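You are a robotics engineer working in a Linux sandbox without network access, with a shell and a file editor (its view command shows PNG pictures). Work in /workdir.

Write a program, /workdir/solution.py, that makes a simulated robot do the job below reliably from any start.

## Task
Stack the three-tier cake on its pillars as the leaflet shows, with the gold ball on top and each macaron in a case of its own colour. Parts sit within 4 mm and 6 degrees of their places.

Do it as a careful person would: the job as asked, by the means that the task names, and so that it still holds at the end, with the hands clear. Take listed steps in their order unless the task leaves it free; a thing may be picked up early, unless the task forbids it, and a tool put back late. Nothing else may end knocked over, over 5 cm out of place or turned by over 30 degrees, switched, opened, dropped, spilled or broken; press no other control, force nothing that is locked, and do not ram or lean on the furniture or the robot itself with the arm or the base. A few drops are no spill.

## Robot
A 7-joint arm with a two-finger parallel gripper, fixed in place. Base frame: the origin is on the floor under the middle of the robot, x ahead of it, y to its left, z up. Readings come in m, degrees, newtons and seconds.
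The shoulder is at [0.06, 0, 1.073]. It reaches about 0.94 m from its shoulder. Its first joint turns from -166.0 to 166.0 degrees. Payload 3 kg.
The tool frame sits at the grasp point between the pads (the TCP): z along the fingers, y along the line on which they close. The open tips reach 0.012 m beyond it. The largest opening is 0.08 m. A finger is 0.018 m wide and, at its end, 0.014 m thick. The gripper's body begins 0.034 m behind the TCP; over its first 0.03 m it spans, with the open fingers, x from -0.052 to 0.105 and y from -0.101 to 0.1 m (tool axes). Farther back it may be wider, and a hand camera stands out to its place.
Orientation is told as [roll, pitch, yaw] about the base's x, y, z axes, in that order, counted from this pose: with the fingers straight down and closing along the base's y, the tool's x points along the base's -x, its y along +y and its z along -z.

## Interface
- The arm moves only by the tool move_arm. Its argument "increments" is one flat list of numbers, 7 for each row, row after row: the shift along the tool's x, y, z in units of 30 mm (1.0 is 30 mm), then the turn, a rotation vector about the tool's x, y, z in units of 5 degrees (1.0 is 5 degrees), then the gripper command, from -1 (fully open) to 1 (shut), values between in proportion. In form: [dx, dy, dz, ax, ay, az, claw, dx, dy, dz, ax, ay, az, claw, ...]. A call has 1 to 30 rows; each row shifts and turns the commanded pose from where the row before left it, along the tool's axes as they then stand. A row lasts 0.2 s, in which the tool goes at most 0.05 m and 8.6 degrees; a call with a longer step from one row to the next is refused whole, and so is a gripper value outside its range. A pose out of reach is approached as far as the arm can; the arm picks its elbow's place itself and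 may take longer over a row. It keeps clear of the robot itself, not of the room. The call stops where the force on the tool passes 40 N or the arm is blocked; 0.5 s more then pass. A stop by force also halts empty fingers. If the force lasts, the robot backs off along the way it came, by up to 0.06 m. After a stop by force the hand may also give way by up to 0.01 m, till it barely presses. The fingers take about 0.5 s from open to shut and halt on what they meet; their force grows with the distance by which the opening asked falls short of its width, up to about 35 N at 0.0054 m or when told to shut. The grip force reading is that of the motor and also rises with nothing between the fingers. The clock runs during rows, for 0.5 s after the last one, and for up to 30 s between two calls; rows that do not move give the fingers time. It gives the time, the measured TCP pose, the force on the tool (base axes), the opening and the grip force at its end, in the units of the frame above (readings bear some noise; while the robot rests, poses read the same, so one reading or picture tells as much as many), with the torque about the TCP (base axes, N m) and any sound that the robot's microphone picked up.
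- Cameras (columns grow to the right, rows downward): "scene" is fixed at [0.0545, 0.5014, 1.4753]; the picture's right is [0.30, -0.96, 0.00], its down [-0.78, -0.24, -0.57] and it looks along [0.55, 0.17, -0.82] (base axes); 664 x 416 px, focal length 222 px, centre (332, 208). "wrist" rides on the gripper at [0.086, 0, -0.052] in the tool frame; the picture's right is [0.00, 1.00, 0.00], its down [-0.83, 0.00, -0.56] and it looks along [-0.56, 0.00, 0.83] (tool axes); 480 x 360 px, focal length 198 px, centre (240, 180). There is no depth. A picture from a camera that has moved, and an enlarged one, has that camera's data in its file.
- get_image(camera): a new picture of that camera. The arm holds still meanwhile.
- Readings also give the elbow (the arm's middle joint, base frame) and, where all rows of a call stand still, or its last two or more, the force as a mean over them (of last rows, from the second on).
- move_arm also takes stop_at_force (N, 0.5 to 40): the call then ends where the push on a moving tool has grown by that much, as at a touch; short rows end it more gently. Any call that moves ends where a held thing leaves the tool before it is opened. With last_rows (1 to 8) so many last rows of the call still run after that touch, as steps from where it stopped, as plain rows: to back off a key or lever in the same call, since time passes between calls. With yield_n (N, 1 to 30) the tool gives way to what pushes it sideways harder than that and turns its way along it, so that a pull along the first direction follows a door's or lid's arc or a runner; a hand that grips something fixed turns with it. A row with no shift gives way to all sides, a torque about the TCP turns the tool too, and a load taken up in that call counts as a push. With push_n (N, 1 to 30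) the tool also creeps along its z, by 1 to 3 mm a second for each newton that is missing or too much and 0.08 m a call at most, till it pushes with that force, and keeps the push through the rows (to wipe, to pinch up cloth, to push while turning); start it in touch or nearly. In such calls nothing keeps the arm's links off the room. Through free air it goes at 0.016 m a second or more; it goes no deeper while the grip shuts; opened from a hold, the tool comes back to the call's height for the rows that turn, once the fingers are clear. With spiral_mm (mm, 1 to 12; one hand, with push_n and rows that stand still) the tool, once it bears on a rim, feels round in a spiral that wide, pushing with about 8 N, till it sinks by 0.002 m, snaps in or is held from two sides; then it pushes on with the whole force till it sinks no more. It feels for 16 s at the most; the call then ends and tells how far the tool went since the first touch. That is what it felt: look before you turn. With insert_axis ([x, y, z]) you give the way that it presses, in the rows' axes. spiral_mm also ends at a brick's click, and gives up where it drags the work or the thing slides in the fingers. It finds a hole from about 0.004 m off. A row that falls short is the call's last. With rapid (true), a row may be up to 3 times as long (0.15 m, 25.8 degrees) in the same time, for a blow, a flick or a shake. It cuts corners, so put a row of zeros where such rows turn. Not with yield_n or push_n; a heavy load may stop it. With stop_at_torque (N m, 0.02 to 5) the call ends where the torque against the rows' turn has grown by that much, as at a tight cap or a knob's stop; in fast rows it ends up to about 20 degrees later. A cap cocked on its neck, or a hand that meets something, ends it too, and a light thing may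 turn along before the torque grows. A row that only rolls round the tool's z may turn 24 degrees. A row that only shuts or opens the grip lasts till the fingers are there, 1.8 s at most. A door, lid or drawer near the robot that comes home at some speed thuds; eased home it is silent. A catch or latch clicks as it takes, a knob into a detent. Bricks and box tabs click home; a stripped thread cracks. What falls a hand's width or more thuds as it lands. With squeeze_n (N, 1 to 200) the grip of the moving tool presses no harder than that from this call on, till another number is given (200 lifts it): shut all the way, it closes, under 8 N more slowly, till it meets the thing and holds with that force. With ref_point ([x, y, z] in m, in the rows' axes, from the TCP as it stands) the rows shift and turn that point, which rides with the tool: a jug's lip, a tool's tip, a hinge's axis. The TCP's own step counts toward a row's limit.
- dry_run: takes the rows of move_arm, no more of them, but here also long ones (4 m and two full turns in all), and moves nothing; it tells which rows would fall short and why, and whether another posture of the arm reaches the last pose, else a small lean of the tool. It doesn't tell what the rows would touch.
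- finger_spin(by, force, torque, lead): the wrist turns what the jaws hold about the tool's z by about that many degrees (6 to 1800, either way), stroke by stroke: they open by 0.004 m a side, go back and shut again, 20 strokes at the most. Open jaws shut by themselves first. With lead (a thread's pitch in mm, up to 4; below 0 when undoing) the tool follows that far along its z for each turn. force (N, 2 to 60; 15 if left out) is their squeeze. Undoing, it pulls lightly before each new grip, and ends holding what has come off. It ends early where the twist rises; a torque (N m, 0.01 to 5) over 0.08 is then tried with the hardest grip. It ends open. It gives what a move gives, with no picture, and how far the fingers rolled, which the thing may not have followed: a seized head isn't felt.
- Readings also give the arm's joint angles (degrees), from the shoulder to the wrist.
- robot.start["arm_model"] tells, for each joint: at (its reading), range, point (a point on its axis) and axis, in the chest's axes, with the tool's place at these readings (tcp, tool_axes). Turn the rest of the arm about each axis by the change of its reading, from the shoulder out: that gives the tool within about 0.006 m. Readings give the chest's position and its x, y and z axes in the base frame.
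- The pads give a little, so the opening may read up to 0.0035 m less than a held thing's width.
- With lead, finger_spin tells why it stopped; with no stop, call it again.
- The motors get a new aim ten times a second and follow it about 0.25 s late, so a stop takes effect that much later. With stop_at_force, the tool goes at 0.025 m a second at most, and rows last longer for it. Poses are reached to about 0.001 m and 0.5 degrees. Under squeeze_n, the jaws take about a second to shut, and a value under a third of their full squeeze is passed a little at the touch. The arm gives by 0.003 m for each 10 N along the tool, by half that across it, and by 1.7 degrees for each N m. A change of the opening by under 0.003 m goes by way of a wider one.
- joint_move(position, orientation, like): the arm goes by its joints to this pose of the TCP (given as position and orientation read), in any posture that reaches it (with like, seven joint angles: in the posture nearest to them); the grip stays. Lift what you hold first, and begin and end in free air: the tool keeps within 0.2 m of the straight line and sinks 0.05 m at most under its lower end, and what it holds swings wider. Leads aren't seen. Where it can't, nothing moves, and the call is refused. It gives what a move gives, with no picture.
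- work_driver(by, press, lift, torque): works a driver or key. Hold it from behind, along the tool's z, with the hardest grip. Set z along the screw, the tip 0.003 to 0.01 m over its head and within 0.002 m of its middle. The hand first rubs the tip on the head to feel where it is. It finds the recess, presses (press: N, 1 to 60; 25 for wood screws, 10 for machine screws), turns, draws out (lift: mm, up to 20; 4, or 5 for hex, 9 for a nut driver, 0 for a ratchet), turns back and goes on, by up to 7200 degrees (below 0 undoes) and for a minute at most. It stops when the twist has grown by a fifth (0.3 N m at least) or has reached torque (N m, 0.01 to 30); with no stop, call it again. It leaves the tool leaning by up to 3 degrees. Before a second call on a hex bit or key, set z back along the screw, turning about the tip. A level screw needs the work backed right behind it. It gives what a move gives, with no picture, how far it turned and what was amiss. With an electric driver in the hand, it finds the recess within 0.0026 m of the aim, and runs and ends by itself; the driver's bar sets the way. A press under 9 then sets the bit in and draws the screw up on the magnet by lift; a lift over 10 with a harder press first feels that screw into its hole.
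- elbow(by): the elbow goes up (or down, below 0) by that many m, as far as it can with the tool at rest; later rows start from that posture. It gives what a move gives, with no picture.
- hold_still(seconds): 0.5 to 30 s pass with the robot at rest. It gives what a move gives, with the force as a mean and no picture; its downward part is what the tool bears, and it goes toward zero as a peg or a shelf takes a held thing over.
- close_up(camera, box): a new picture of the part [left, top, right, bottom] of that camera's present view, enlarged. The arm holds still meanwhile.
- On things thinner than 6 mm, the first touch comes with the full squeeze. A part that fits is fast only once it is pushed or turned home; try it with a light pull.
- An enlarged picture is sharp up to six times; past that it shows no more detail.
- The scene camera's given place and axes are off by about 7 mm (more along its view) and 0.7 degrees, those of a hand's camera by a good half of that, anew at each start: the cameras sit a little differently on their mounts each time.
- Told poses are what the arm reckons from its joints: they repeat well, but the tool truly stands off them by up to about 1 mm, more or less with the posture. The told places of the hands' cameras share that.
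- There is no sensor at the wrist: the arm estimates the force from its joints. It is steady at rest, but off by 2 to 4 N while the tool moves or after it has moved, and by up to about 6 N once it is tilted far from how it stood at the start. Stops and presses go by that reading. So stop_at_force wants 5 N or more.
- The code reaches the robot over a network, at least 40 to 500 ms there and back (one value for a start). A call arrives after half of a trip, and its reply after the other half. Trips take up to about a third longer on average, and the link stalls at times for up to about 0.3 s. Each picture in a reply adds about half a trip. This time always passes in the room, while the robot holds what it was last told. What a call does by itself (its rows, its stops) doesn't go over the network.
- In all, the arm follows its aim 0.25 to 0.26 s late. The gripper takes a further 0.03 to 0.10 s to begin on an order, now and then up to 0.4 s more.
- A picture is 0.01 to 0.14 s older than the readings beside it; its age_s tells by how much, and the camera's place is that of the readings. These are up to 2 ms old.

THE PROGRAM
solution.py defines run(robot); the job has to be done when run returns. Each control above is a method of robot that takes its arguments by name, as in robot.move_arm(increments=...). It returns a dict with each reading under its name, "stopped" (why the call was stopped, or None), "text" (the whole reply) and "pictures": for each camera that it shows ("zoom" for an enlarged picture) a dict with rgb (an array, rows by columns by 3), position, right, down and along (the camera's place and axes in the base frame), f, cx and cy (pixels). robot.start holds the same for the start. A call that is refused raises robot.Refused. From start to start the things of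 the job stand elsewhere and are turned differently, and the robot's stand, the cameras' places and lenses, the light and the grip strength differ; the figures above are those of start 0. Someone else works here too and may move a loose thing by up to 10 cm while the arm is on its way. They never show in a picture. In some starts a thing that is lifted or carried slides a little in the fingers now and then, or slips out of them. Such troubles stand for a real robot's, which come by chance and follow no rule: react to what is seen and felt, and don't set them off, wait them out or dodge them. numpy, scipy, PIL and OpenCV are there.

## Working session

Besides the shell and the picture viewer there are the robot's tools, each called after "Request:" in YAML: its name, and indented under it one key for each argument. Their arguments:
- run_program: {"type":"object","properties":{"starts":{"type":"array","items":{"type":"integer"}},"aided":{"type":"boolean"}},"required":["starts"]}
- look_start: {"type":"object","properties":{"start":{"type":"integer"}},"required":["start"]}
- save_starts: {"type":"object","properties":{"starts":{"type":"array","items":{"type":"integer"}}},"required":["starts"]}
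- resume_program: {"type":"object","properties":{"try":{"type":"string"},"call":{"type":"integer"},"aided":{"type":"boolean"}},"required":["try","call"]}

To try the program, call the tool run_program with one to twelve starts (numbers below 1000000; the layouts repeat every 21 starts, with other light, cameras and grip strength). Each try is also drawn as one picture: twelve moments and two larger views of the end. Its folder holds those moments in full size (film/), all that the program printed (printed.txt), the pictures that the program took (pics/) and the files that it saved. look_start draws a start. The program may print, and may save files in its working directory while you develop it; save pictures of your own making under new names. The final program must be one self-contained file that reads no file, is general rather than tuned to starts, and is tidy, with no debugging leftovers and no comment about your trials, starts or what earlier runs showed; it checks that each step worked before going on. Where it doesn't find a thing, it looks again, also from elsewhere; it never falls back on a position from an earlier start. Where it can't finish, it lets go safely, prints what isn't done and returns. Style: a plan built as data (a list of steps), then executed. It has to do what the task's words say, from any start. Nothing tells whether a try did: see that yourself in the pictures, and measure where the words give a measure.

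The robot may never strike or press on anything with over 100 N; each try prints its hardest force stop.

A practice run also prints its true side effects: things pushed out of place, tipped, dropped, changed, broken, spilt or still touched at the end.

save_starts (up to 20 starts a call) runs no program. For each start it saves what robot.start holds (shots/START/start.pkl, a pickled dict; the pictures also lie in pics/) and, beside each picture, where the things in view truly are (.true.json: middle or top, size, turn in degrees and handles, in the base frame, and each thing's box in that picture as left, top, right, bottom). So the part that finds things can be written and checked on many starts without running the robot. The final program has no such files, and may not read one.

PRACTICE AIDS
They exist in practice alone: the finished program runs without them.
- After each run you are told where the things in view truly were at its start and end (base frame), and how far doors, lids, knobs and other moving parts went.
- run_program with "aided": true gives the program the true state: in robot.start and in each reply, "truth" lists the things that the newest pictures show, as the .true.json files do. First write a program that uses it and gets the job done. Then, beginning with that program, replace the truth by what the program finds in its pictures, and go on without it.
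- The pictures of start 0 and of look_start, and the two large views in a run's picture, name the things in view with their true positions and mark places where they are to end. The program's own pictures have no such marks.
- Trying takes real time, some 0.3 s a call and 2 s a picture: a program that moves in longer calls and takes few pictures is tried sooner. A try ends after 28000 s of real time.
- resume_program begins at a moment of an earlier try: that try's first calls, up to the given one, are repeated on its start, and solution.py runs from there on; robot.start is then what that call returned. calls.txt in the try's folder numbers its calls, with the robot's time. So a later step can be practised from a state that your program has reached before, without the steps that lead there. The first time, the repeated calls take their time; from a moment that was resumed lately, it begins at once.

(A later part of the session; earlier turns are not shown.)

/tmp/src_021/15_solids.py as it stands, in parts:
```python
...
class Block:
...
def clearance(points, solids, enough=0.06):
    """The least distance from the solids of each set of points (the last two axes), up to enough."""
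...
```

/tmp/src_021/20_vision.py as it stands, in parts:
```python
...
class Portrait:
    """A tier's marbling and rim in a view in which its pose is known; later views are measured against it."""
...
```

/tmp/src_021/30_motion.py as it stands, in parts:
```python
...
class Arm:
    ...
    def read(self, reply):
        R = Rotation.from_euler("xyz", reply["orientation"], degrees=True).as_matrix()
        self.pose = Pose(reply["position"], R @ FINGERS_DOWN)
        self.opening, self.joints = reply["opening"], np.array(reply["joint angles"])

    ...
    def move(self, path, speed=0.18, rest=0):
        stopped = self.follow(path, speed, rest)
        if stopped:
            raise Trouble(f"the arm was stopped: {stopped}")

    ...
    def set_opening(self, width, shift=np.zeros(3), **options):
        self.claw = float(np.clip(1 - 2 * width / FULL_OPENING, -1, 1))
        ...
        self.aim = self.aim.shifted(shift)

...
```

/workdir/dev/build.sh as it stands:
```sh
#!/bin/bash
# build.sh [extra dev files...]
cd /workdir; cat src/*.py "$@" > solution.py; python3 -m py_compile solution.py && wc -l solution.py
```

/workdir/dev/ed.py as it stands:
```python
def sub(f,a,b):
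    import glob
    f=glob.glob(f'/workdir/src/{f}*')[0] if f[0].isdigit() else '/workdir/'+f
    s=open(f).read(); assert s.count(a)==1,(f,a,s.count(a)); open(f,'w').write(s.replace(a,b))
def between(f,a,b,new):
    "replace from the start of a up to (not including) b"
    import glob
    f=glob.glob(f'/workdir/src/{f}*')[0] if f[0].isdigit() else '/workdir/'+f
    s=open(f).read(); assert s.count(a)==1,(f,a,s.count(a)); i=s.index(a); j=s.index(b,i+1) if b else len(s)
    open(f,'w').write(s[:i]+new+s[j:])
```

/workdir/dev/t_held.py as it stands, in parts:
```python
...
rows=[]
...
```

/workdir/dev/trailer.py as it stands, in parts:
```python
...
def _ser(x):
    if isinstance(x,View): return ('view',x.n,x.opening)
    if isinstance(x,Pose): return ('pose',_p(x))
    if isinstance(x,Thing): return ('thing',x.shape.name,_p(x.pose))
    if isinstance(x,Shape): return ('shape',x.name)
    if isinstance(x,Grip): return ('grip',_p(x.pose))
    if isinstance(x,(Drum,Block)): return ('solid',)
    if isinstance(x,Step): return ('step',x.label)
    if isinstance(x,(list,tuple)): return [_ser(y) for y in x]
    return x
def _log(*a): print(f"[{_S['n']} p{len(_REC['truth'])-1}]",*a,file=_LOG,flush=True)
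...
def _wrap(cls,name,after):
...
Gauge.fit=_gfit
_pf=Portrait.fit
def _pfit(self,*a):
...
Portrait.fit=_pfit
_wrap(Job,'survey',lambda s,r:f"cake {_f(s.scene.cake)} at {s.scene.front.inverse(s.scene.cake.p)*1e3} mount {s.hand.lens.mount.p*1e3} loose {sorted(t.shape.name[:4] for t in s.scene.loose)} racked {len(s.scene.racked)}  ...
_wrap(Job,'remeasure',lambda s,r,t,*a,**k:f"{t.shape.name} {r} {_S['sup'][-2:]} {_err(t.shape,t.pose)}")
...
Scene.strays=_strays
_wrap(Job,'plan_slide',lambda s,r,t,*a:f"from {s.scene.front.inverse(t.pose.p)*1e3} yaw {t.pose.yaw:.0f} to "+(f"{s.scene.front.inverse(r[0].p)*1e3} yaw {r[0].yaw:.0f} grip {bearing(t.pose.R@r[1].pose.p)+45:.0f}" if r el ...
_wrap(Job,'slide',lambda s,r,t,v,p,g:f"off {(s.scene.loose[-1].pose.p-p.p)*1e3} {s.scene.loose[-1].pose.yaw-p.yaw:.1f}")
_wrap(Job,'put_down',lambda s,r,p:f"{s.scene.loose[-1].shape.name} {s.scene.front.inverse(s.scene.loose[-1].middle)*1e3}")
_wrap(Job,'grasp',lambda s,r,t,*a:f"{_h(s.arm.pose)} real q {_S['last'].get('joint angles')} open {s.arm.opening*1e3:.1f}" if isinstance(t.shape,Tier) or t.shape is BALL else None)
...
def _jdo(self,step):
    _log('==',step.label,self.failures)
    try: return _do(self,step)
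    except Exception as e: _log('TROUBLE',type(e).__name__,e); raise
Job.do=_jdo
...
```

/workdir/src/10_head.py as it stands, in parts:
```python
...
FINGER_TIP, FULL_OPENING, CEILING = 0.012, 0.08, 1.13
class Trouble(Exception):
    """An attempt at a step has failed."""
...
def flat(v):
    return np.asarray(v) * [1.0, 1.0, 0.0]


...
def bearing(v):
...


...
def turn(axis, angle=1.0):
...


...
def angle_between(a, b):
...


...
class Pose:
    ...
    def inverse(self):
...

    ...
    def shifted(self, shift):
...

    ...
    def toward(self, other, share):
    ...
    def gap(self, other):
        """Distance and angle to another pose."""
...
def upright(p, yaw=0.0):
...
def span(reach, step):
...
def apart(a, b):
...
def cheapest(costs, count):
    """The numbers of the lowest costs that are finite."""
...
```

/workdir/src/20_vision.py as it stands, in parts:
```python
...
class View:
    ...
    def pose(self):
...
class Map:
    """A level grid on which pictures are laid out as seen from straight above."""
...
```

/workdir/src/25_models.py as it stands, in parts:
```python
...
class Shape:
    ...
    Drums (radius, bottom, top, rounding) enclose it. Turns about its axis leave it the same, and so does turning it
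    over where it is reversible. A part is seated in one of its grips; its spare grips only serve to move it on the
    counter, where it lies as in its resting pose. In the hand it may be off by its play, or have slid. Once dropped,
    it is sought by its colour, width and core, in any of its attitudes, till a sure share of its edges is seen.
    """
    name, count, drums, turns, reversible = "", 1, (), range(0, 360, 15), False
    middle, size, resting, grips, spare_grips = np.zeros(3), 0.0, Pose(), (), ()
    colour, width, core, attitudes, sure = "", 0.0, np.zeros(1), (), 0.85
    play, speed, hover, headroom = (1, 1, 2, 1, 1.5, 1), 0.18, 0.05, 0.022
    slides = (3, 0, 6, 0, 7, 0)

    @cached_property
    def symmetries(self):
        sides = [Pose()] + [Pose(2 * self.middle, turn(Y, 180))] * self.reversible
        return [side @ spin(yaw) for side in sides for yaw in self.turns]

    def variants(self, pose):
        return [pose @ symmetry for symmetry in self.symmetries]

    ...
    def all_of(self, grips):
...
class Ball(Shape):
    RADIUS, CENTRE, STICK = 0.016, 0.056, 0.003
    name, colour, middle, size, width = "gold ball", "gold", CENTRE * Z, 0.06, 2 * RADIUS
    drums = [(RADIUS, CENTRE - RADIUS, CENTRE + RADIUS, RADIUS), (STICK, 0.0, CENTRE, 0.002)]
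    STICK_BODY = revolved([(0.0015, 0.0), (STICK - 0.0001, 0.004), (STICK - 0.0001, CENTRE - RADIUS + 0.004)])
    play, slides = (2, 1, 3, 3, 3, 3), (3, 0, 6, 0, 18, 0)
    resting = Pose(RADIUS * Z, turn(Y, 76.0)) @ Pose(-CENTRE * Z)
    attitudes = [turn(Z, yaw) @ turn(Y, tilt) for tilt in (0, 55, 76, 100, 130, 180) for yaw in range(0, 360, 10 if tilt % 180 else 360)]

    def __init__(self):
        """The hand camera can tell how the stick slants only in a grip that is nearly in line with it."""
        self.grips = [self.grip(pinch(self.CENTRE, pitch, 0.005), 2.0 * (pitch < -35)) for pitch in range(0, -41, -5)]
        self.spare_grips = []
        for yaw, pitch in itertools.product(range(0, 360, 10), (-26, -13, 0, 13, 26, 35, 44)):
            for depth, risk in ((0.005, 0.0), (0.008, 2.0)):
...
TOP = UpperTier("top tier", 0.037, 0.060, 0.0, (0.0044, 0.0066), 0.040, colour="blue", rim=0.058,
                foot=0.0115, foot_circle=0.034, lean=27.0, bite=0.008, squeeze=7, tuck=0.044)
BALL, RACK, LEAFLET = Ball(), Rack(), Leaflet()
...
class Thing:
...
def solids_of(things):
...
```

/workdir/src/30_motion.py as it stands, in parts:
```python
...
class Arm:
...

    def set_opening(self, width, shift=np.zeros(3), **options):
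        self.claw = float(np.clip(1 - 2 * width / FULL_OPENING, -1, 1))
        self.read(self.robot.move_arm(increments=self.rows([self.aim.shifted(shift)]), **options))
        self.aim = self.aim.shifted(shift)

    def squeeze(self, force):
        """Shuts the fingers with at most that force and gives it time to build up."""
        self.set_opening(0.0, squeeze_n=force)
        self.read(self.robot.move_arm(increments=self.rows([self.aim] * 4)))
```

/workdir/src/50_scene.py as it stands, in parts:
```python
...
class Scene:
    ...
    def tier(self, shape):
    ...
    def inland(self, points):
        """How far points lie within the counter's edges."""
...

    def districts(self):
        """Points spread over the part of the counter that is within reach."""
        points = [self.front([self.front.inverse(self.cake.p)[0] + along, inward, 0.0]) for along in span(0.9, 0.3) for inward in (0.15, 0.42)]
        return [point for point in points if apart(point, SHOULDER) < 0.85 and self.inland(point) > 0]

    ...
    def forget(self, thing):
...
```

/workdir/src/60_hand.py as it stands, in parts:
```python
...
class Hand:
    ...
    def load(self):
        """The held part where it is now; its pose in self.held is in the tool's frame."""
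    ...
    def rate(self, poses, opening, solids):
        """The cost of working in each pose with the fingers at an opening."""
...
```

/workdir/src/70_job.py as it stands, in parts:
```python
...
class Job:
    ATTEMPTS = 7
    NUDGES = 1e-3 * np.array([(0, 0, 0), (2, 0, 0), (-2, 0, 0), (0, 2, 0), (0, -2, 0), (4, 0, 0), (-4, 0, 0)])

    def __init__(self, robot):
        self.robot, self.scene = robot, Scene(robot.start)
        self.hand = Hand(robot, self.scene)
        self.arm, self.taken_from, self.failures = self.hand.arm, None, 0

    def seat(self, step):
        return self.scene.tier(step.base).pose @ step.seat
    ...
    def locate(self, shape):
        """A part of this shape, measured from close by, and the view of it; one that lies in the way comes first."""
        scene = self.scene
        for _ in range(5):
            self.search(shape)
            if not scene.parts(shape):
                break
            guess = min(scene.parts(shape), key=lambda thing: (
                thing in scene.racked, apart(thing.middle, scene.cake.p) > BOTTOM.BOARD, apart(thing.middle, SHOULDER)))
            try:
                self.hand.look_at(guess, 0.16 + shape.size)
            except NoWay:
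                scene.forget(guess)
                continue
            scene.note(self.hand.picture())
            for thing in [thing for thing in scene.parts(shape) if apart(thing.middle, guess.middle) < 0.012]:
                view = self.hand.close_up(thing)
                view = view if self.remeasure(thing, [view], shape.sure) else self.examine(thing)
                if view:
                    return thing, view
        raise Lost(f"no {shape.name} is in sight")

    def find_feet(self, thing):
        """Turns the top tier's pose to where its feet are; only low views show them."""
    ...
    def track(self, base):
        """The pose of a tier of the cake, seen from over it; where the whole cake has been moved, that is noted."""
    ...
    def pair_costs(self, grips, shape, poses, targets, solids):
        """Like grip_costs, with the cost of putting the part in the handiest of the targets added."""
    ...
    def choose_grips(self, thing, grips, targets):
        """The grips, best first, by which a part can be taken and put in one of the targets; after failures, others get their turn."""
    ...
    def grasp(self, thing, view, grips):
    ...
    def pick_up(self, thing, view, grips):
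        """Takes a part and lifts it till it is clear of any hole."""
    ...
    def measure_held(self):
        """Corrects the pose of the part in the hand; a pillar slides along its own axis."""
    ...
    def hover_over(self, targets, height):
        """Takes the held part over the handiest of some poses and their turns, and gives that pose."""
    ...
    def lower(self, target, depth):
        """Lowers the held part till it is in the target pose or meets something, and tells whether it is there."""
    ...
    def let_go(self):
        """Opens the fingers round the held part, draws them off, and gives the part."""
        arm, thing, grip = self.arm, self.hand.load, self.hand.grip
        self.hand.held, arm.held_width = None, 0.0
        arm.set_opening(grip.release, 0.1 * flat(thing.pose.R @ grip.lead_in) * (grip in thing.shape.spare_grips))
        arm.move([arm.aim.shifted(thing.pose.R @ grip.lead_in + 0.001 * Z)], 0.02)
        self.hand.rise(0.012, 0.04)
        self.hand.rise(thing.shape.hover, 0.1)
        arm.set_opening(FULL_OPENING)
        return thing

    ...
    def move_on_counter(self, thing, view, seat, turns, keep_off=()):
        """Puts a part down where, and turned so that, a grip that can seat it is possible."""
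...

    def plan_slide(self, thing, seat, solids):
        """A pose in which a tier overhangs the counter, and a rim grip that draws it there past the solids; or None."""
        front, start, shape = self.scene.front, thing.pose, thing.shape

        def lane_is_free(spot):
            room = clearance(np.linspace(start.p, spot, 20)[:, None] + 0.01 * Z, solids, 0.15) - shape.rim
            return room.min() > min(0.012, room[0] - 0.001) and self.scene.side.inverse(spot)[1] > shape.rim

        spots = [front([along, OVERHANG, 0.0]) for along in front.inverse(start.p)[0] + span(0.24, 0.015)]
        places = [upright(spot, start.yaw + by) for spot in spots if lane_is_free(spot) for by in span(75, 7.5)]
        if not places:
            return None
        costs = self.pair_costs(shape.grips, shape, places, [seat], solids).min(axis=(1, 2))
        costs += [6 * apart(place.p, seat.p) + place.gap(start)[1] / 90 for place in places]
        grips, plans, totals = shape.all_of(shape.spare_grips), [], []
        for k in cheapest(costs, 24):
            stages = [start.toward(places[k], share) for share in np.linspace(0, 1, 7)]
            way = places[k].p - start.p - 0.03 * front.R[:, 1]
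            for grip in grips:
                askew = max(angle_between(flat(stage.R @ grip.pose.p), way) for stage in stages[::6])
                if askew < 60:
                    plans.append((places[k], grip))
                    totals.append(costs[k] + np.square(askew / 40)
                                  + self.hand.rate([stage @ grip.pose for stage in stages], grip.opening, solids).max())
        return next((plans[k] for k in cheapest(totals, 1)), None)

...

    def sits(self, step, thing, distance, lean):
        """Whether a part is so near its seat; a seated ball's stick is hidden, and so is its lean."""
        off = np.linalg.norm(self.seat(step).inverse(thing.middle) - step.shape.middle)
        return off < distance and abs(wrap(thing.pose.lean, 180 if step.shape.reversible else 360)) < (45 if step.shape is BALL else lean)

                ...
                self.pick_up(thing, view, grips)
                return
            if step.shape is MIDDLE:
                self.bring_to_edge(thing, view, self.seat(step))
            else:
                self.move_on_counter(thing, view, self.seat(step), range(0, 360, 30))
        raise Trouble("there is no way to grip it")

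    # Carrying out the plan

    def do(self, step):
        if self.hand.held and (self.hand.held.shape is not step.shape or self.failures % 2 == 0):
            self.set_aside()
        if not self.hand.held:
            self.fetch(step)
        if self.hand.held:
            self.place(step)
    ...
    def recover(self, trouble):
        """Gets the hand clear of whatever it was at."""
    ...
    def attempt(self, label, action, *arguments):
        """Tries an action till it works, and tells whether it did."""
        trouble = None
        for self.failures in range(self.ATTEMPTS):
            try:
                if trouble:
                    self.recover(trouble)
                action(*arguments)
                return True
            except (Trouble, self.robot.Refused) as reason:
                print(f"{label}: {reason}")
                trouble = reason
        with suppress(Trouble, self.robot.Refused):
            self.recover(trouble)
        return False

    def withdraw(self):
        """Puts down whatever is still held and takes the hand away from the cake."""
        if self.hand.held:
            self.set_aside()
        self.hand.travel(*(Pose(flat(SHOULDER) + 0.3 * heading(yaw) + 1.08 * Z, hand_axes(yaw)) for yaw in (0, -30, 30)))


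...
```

```bash
cd /workdir; cat > /tmp/e.py <<'E'
exec(open('/workdir/dev/ed.py').read())
sub('70',"arm.set_opening(grip.release, 0.1 * flat(thing.pose.R @ grip.lead_in) * (grip in thing.shape.spare_grips))","arm.set_opening(grip.release)")
between('30','    def set_opening','    def squeeze','''    def set_opening(self, width, **options):
        self.claw = float(np.clip(1 - 2 * width / FULL_OPENING, -1, 1))
        self.read(self.robot.move_arm(increments=self.rows([self.aim]), **options))

''')
between('70','    def plan_slide','    def sits','''    def slides(self, thing, places, costs, solids):
        """Pairs of a place and a rim grip that draws a tier there past the solids, the best first."""
        start, grips, plans, totals = thing.pose, thing.shape.all_of(thing.shape.spare_grips), [], []
        for k in cheapest(costs, 24):
            stages = [start.toward(places[k], share) for share in np.linspace(0, 1, 7)]
            way = places[k].p - start.p - 0.03 * self.scene.front.R[:, 1]
            for grip in grips:
                askew = max(angle_between(flat(stage.R @ grip.pose.p), way) for stage in stages[::6])
                if askew < 60:
                    plans.append((places[k], grip))
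                    totals.append(costs[k] + np.square(askew / 40)
                                  + self.hand.rate([stage @ grip.pose for stage in stages], grip.opening, solids).max())
        return [plans[k] for k in cheapest(totals, len(totals))]

    def slides_to_edge(self, thing, seat, solids):
        """Slides after which a tier overhangs the counter so that a grip can seat it."""
        scene, start, shape = self.scene, thing.pose, thing.shape
        spots = scene.front([(along, shape.tuck - 0.017, 0.0) for along in scene.front.inverse(start.p)[0] + span(0.27, 0.015)])
        spots = spots[(scene.side.inverse(spots)[:, 1] > shape.rim) & scene.can_slide(thing, spots, solids)]
        places = [upright(spot, start.yaw + by) for spot in spots for by in span(75, 7.5)]
        if not places:
            return []
        costs = self.pair_costs(shape.grips, shape, places, [seat], solids).min(axis=(1, 2))
        return self.slides(thing, places, costs + [6 * apart(place.p, seat.p) + place.gap(start)[1] / 90 for place in places], solids)

    def slides_aside(self, thing, lane):
        """Slides that take a tier out of a lane."""
        scene, solids = self.scene, self.scene.solids(thing)
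        spots = Map(thing.pose.p, 0.25, 0.01).points.reshape(-1, 3)
        room = clearance(spots[:, None] + 0.01 * Z, solids + lane, 0.2) - thing.shape.rim
        spots, room = (values[(room > 0.018) & (scene.inland(spots) > 0.05) & scene.can_slide(thing, spots, solids)] for values in (spots, room))
        costs = 5 * np.linalg.norm(spots - thing.pose.p, axis=1) - 30 * np.minimum(room, 0.04) - 20 * np.minimum(scene.inland(spots), 0.07)
        return self.slides(thing, [upright(spot, thing.pose.yaw) for spot in spots], costs, solids)

    def slide(self, thing, view, plans):
        """Draws a tier over the counter by its rim, as the first of the plans has it."""
        if not plans:
            raise Trouble(f"there is no room to slide the {thing.shape.name}")
        place, grip = plans[0]
        self.grasp(thing, view, [grip])
        for stage in (thing.pose.toward(place, 0.7), place):
            hand = (stage @ self.hand.held.pose.inverse).p
            turned = turn(Z, stage.yaw - self.hand.load.pose.yaw) @ self.arm.aim.R
            self.arm.move([Pose([*hand[:2], self.arm.aim.p[2]], turned)], 0.05, rest=2)
            self.measure_held()
        self.scene.loose.append(self.let_go())

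    def clear_way(self, thing, seat):
        """Moves the loose part that is most in a tier's way to the counter's edge."""
        scene, others = self.scene, [other for other in self.scene.loose if other is not thing]
        plans = self.slides_to_edge(thing, seat, scene.solids(*scene.loose)) if others else []
        for place, grip in plans[:40:4]:
            stages = [thing.pose.toward(place, share) for share in np.linspace(0, 1, 12)]
            lane = solids_of(Thing(thing.shape, stage) for stage in stages)
            lane += [Block(stage @ grip.pose, (-0.025, -0.1, -0.08), (0.025, 0.1, 0.0)) for stage in stages]
            other = min(others, key=lambda other: clearance(other.pose(other.shape.skin), lane, 1.0))
            if not isinstance(other.shape, Tier):
                return self.move_on_counter(*self.locate(other.shape), seat.shifted(0.1 * Z), [other.pose.yaw], lane)
            if self.slides_aside(other, lane):
                other, view = self.locate(other.shape)
                return self.slide(other, view, self.slides_aside(other, lane))
        raise Trouble("it has no free way to the counter's edge")

    # Seating

    def place(self, step):
        """Puts the held part into its seat, feeling round for it if it meets an edge."""
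        base, height = self.scene.tier(step.base), step.depth + step.shape.headroom
        seat = base.pose.inverse @ self.hover_over([self.seat(step)], height)
        for nudge in self.NUDGES[:step.shape.tries] @ turn(Z, bearing(self.arm.aim.R[:, 0])).T:
            self.measure_held()
            target = (self.track(base) @ seat).shifted(nudge)
            if step.shape is BALL:
                self.arm.move([(target @ self.hand.held.pose.inverse).shifted((step.depth + 0.008) * Z)], 0.04, rest=2)
                self.measure_held()
            if self.lower(target, step.depth):
                self.let_go()
                return
            self.arm.move([self.arm.aim.shifted(0.005 * Z), (target @ self.hand.held.pose.inverse).shifted(height * Z)], 0.06, rest=2)
        raise Trouble("it doesn't go into its seat")

''')
between('70','''        for _ in range(5):
            thing, view = self.locate(step.shape)''','    # Carrying out','''        shape, seat = step.shape, self.seat(step)
        for _ in range(6):
            thing, view = self.locate(shape)
            if shape is TOP:
                self.find_feet(thing)
            if self.sits(step, thing, 0.0028, 3.5):
                return self.scene.forget(thing)
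            if grips := self.choose_grips(thing, shape.grips, [seat]):
                return self.pick_up(thing, view, grips)
            if not isinstance(shape, Tier):
                self.move_on_counter(thing, view, seat, range(0, 360, 30))
            elif plans := self.slides_to_edge(thing, seat, self.scene.solids(thing)):
                self.slide(thing, view, plans)
            else:
                self.clear_way(thing, seat)
        raise Trouble("there is no way to grip it")

''')
sub('50','''    def districts(self):''','''    def can_slide(self, tier, spots, solids):
        """Whether a tier has a straight and free way over the counter to each spot."""
        lanes = np.linspace(tier.pose.p, spots, 20, axis=1)[:, :, None] + 0.01 * Z
        room = clearance(lanes, solids + self.covered, 0.15) - tier.shape.rim
        return room.min(axis=1) > np.minimum(0.012, room[:, 0] - 0.001)

    def districts(self):''')
sub('25','    play, speed, hover, headroom = (1, 1, 2, 1, 1.5, 1), 0.18, 0.05, 0.022\n    slides = (3, 0, 6, 0, 7, 0)\n',
 '    play, slides = (1, 1, 2, 1, 1.5, 1), (3, 0, 6, 0, 7, 0)\n    speed, hover, headroom, tries = 0.18, 0.05, 0.022, 7\n')
sub('25','    play, slides = (2, 1, 3, 3, 3, 3), (3, 0, 6, 0, 18, 0)\n','    play, slides, tries = (2, 1, 3, 3, 3, 3), (3, 0, 6, 0, 18, 0), 3\n')
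between('70','''        trouble = None
        for self.failures''','    def withdraw','''        troubles = []
        while len(troubles) < self.ATTEMPTS and sum(isinstance(trouble, Lost) for trouble in troubles) < self.SEARCHES:
            self.failures = len(troubles)
            try:
                if troubles:
                    self.recover(troubles[-1])
                action(*arguments)
                return True
            except (Trouble, ValueError, self.robot.Refused) as trouble:
                print(f"{label}: {trouble}")
                troubles.append(trouble)
        with suppress(Trouble, self.robot.Refused):
            self.recover(troubles[-1])
        return False

''')
sub('70','    ATTEMPTS = 7\n','    ATTEMPTS, SEARCHES = 8, 3\n')
# trailer
between('dev/trailer.py','_pf=Portrait.fit','_wrap(Job,\'survey\'','')
between('dev/trailer.py',"_wrap(Job,'plan_slide'","_wrap(Job,'put_down'",'''_wrap(Job,'slides_to_edge',lambda s,r,t,*a:f"{len(r)} from {s.scene.front.inverse(t.pose.p)*1e3} yaw {t.pose.yaw:.0f} to "+(f"{s.scene.front.inverse(r[0][0].p)*1e3} yaw {r[0][0].yaw:.0f} grip {bearing(t.pose.R@r[0][1].pose.p)+45:.0f}" if r else 'None'))
_wrap(Job,'slide',lambda s,r,t,v,p:f"{t.shape.name} to {s.scene.front.inverse(p[0][0].p)*1e3} off {(s.scene.loose[-1].pose.p-p[0][0].p)*1e3} {s.scene.loose[-1].pose.yaw-p[0][0].yaw:.1f}")
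''')
sub('dev/trailer.py',"    if isinstance(x,(list,tuple)): return [_ser(y) for y in x]","    if isinstance(x,(list,tuple)): return [_ser(y) for y in x[:12]]")
sub('dev/trailer.py',"    except Exception as e: _log('TROUBLE',type(e).__name__,e); raise","    except Exception as e: _log('TROUBLE',type(e).__name__,e,'' if isinstance(e,Trouble) else _tb.format_exc()); raise")
E
python3 /tmp/e.py; dev/build.sh dev/trailer.py; cat dev/t_plan.py | head -50; cat dev/t_held.py
```

```text
2189 solution.py
exec(open('/workdir/dev/off.py').read())
np.set_printoptions(precision=0,suppress=True)
class RB:
    def __init__(s,st): s.start=st
for s in range(10):
    R=Rec(f'runs/012_start{s}'); it=[i for i in R.items if i['name']=='survey'][0]; sn=it['after']; sc=R.scene(sn); cake=sc.cake
    V=[R.view(n,sn) for n in range(sn['pic']-4,sn['pic']+1)]
    sc.note_edges(V)
    job=Job(RB(pickle.load(open(f'shots/{s}/start.pkl','rb')))); job.scene=job.hand.scene=sc
    plan=make_plan([('pink',BOTTOM.CASE_CIRCLE*heading(15+60.*k)+.012*Z) for k in range(6)])
    sc.loose=[t for t in sc.loose if not isinstance(t.shape,Macaron)]
    sc.built+=[Thing(p.shape,cake@p.seat) for p in plan[:10]]
    seat=cake@plan[10].seat; mid=sc.parts(MIDDLE)[0]; top=sc.parts(TOP)[0]
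    C=upright(cake.p,-45).inverse
    t=time.time(); out=[f'{s} mid {C(mid.pose.p)[:2]*1e3} top {C(top.pose.p)[:2]*1e3}']
    job.locate=lambda sh:(sc.parts(sh)[0],None)
    def pk(th,v,g): out.append(f'grips {len(g)}'); job.th=th
    def pd(pl): job.th.pose=pl[0]; out.append(f'{job.th.shape.name[:4]}->{C(job.th.middle)[:2]*1e3}')
    def sl(th,v,pl,g):
        out.append(f'drag {bearing(C.R@th.pose.R@g.pose.p):.0f} to {C(pl.p)[:2]*1e3} turn {wrap(pl.yaw-th.pose.yaw):.0f} q {Postures([pl@g.pose]).angles[0][3:6]}'); th.pose=pl
    job.pick_up=pk; job.put_down=pd; job.slide=sl
    try: job.fetch(plan[10])
    except Trouble as e: out.append(str(e))
    print(*out,round(time.time()-t))
    ball=sc.parts(BALL)
    if ball:
        t=time.time(); sc.racked=sc.racked[:1]
        sc.loose=ball; b=ball[0]; m=Thing(MIDDLE,seat); tp=Thing(TOP,seat@plan[15].seat); sc.built+=[m,tp]
        out=[f'   ball {C(b.middle)[:2]*1e3}']
        try: job.fetch(plan[16])
        except Trouble as e: out.append(str(e))
        print(*out,round(time.time()-t))
exec(open('/workdir/dev/off.py').read())
np.set_printoptions(precision=1)
rows=[]
for d in sorted(glob.glob('runs/017_start*')):
    R=Rec(d); offs=[]
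    for it in R.items:
        if it['name']=='check' and 'pillar' in it['args'][1][1] and 'after' in it:
            th=R.un(it['args_after'][1],it['after']); t=R.true(it['after']['pic'],th.shape,th.middle); offs.append(th.middle-t['centre'])
    if not offs: continue
    off=np.median(offs,0); first=None
    for it in R.items:
        if it['name']=='grasp' and 'after' in it: first=it['after']['held'][0]; k=0
        if it['name']=='measure_held' and 'after' in it and 'pillar' in first[0]:
            k+=1
            if k!=2: continue
            sn=it['before']; v=R.view(it['after']['pic'],sn); h=Thing(SHAPES[first[0]],Pose(*first[1])); tool=Pose(*sn['pose']); g=tool@h.pose; t=R.true(it['after']['pic'],h.shape,g(h.shape.middle))
            G=Gauge(h.shape,[v],frame=v.tool.R,pivot=h.pose.inverse.p); xh=unit(flat(tool.R[:,0]))
            def e(p): q=p(h.shape.middle)-t['centre']-off; return [q@xh*1e3,q[2]*1e3]
            row=[*e(g),*e(tool@Pose(*it['after']['held'][0][1]))]
            for play in ((1,1,2,1,1.5,1),(.1,1,2,1,1.5,1),(.1,1,2,1,.1,1),(.02,1,2,1,.02,1)):
                p,s=G.fit(g,play); p2,s2=G.fit(G.changed(g,G.search(g,([0],[0],span(27,1.5),[0],[0],[0]),.001)),play)
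                row+=e(p2 if s2>s+.05 else p)
            rows.append(row); print(d[-1],h.shape.name[:5],int(angle_between(tool.axis,-Z)),t['tilt'],np.array(row))
print(np.sqrt(np.mean(np.square(rows),0)))
```

```bash
cd /workdir; ls; ls dev; wc src/*.py; cat dev/build.sh; cat dev/trailer.py; cat dev/ed.py
```

```text
__pycache__
dev
pics
runs
shots
solution.py
src
start0
ba.py
balldata.py
base.py
build.sh
cals.pkl
collect.py
dims.py
dims2.py
droppose.pkl
drops.py
ed.py
mont.py
off.py
sidedata.py
stats.py
t_cal.py
t_grips.py
t_held.py
t_plan.py
t_stray.py
trailer.py
util.py
v_stray.py
x_cam.py
x_drop.py
x_elbow.py
   176    563   4745 src/10_head.py
    77    404   3563 src/15_solids.py
   287   1644  14384 src/20_vision.py
   330   2145  16583 src/25_models.py
   171   1013   8820 src/30_motion.py
   258   1793  14376 src/40_find.py
   155   1086   9450 src/50_scene.py
   145    975   8905 src/60_hand.py
   493   2748  26666 src/70_job.py
  2092  12371 107492 total
#!/bin/bash
# build.sh [extra dev files...]
cd /workdir; cat src/*.py "$@" > solution.py; python3 -m py_compile solution.py && wc -l solution.py

# ======== dev logging ========
import time as _time, traceback as _tb, pickle as _pk
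_LOG=open('log.txt','w'); _S={'truth':{}, 'n':0,'t':0}
np.set_printoptions(precision=1,suppress=True,linewidth=200)
_REC={'truth':[],'items':[]}
_vi=View.__init__
def _vinit(self,*a,**k): _vi(self,*a,**k); self.n=len(_REC['truth'])-1
View.__init__=_vinit
def _p(p): return (p.p.copy(),p.R.copy())
def _snap(h):
    sc=h.scene; g=lambda G:[(t.shape.name,_p(t.pose)) for t in G]
    return dict(counter=sc.counter,cases=sc.cases,fixtures=[(type(f).__name__,dict(f.__dict__)) for f in sc.fixtures],built=g(sc.built),racked=g(sc.racked),loose=g(sc.loose),held=g([h.held]) if h.held else None,aim=_p(h.arm.aim),pose=_p(h.arm.pose),opening=h.arm.opening,white=h.lens.white,mount=_p(h.lens.mount),front=sc.front and _p(sc.front),side=sc.side and _p(sc.side),n=_S['n'],pic=len(_REC['truth'])-1)
def _ser(x):
    if isinstance(x,View): return ('view',x.n,x.opening)
    if isinstance(x,Pose): return ('pose',_p(x))
    if isinstance(x,Thing): return ('thing',x.shape.name,_p(x.pose))
    if isinstance(x,Shape): return ('shape',x.name)
    if isinstance(x,Grip): return ('grip',_p(x.pose))
    if isinstance(x,(Drum,Block)): return ('solid',)
    if isinstance(x,Step): return ('step',x.label)
    if isinstance(x,(list,tuple)): return [_ser(y) for y in x[:12]]
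    return x
def _log(*a): print(f"[{_S['n']} p{len(_REC['truth'])-1}]",*a,file=_LOG,flush=True)
def _f(p): return f"{p.p*1e3} yaw {p.yaw:.1f} lean {p.lean:.1f}"
def _h(p): return f"{p.p*1e3} r {apart(p.p,SHOULDER):.2f} q {Postures([p]).angles[0].round()[[0,4,5,6]]} lean {angle_between(p.axis,-Z):.0f}"
def _err(shape,pose):
    nm=shape.name.replace('gold ','chocolate '); c=pose(.036*Z) if shape is BALL else pose(shape.middle)
    T=[t for t in _S.get('now',[]) if t['name']==nm]
    if not T: return 'no truth'
    t=min(T,key=lambda t:np.linalg.norm(np.array(t['centre'])-c))
    return f"err {(c-t['centre'])*1e3} tilt {pose.lean:.1f}/{t['tilt']}"+(f" dyaw {wrap(pose.yaw-t['yaw']-45,90):.1f}" if isinstance(shape,Tier) else '')
class _Spy:
    def __init__(s,r): s._r=r; s.start=r.start; s.Refused=r.Refused
    def __getattr__(s,k):
        f=getattr(s._r,k)
        def g(**kw):
            r=f(**kw); _S['n']+=1; _S['t']=r.get('time_s',_S['t'])
            if r.get('pictures'): _S['now']=r.get('truth',[]); _REC['truth'].append(_S['now'])
            if r.get('stopped'): _log('   stopped:',str(r['stopped'])[:110],r.get('ft_force'))
            snd=[l for l in r.get('text','').split('\n') if 'sound' in l.lower() or 'heard' in l.lower()]
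            if snd and k!='dry_run': _log('   ',snd)
            if k=='dry_run' and 'would fall short' in r: _log('   dry:',r['text'][:200].replace('\n',' | '))
            _S['last']=r; _S['g']=r.get('grip_force',_S.get('g'))
            return r
        return g
def _wrap(cls,name,after):
    f=getattr(cls,name)
    def g(self,*a,**k):
        t=_time.process_time()
        h=getattr(self,'hand',self); item=dict(name=name,args=_ser(a),before=_snap(h))
        try: r=f(self,*a,**k)
        except Trouble as e:
            _log(name,'TROUBLE',type(e).__name__,e); item['trouble']=str(e); _REC['items'].append(item); raise
        if name!='travel': item.update(result=_ser(r),after=_snap(h),args_after=_ser(a)); _REC['items'].append(item)
        m=after(self,r,*a,**k)
        if m: _log(name,m,f'({_time.process_time()-t:.1f})')
        return r
    setattr(cls,name,g)
_fit=Gauge.fit
def _gfit(self,*a,**k):
    r=_fit(self,*a,**k); _S.setdefault('sup',[]).append(round(r[1],2)); return r
Gauge.fit=_gfit
_wrap(Job,'survey',lambda s,r:f"cake {_f(s.scene.cake)} at {s.scene.front.inverse(s.scene.cake.p)*1e3} mount {s.hand.lens.mount.p*1e3} loose {sorted(t.shape.name[:4] for t in s.scene.loose)} racked {len(s.scene.racked)} fixtures {len(s.scene.fixtures)}")
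_wrap(Job,'remeasure',lambda s,r,t,*a,**k:f"{t.shape.name} {r} {_S['sup'][-2:]} {_err(t.shape,t.pose)}")
_wrap(Job,'find_feet',lambda s,r,t:f"{_S['sup'][-2:]} {_err(t.shape,t.pose)}")
_wrap(Job,'choose_grips',lambda s,r,t,*a:f"{len(r)} {_h(t.pose@r[0].pose) if r else ''}")
_wrap(Job,'reach_for',lambda s,r,t,*a:f"{_S['sup'][-1]}" if isinstance(t.shape,Tier) else None)
_wrap(Job,'measure_held',lambda s,r:f"{_S['sup'][-2:]} open {s.arm.opening*1e3:.1f} g{_S.get('g')} in hand {s.hand.held.middle*1e3} axis {np.degrees(np.arcsin(s.hand.held.pose.axis[:2]))} {_err(s.hand.held.shape,s.hand.load.pose)}")
_wrap(Job,'track',lambda s,r,b:f"{_S['sup'][-1]} moved {(r.p-b.pose.p)*1e3} {r.yaw-b.pose.yaw:.1f}")
_wrap(Job,'lower',lambda s,r,t,d:f"{r} off {(s.hand.load.pose.p-t.p)*1e3} hand {_h(s.arm.pose)}")
_wrap(Job,'inspect',lambda s,r,st:f"{_S['sup'][-1]} off seat {(s.seat(st).inverse(s.scene.built[-1].middle)-st.shape.middle)*1e3} {_err(st.shape,s.scene.built[-1].pose)}")
_wrap(Job,'examine',lambda s,r,t:f"{t.shape.name} {bool(r)} {max(_S['sup'][-5:])} at {s.scene.front.inverse(t.middle)*1e3} {_err(t.shape,t.pose)}")
_st=Scene.strays
def _strays(s,shape,views,point):
    r=_st(s,shape,views,point); _log('strays',shape.name,'near',s.front.inverse(point)*1e3,[s.front.inverse(t.middle)*1e3 for t in r],'truth',[(s.front.inverse(t['centre'])*1e3,t['tilt']) for t in _S.get('now',[]) if t['name']==shape.name.replace('gold ','chocolate ')]); return r
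Scene.strays=_strays
_wrap(Job,'slides_to_edge',lambda s,r,t,*a:f"{len(r)} from {s.scene.front.inverse(t.pose.p)*1e3} yaw {t.pose.yaw:.0f} to "+(f"{s.scene.front.inverse(r[0][0].p)*1e3} yaw {r[0][0].yaw:.0f} grip {bearing(t.pose.R@r[0][1].pose.p)+45:.0f}" if r else 'None'))
_wrap(Job,'slide',lambda s,r,t,v,p:f"{t.shape.name} to {s.scene.front.inverse(p[0][0].p)*1e3} off {(s.scene.loose[-1].pose.p-p[0][0].p)*1e3} {s.scene.loose[-1].pose.yaw-p[0][0].yaw:.1f}")
_wrap(Job,'put_down',lambda s,r,p:f"{s.scene.loose[-1].shape.name} {s.scene.front.inverse(s.scene.loose[-1].middle)*1e3}")
_wrap(Job,'grasp',lambda s,r,t,*a:f"{_h(s.arm.pose)} real q {_S['last'].get('joint angles')} open {s.arm.opening*1e3:.1f}" if isinstance(t.shape,Tier) or t.shape is BALL else None)
_wrap(Hand,'travel',lambda *a,**k:None)
_wrap(Job,'locate',lambda *a,**k:None)
_wrap(Job,'let_go',lambda s,r:' '.join(f"{t['centre']} t{t['tilt']}" for t in _S['last'].get('truth',[]) if t['name']==r.shape.name.replace('gold ','chocolate ') and np.linalg.norm(t['centre']-r.middle)<.03))
_do=Job.do
def _jdo(self,step):
    _log('==',step.label,self.failures)
    try: return _do(self,step)
    except Exception as e: _log('TROUBLE',type(e).__name__,e,'' if isinstance(e,Trouble) else _tb.format_exc()); raise
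Job.do=_jdo
_run=run
def run(robot):
    t=_time.time()
    try: _run(_Spy(robot))
    except Exception: print(_tb.format_exc()[-900:]); _log(_tb.format_exc())
    _REC['start']={k:v for k,v in robot.start.items() if k!='pictures'}; _pk.dump(_REC,open('rec.pkl','wb'))
    _log('end real',round(_time.time()-t),'cpu',round(_time.process_time()))
def sub(f,a,b):
    import glob
    f=glob.glob(f'/workdir/src/{f}*')[0] if f[0].isdigit() else '/workdir/'+f
    s=open(f).read(); assert s.count(a)==1,(f,a,s.count(a)); open(f,'w').write(s.replace(a,b))
def between(f,a,b,new):
    "replace from the start of a up to (not including) b"
    import glob
    f=glob.glob(f'/workdir/src/{f}*')[0] if f[0].isdigit() else '/workdir/'+f
    s=open(f).read(); assert s.count(a)==1,(f,a,s.count(a)); i=s.index(a); j=s.index(b,i+1) if b else len(s)
    open(f,'w').write(s[:i]+new+s[j:])
```

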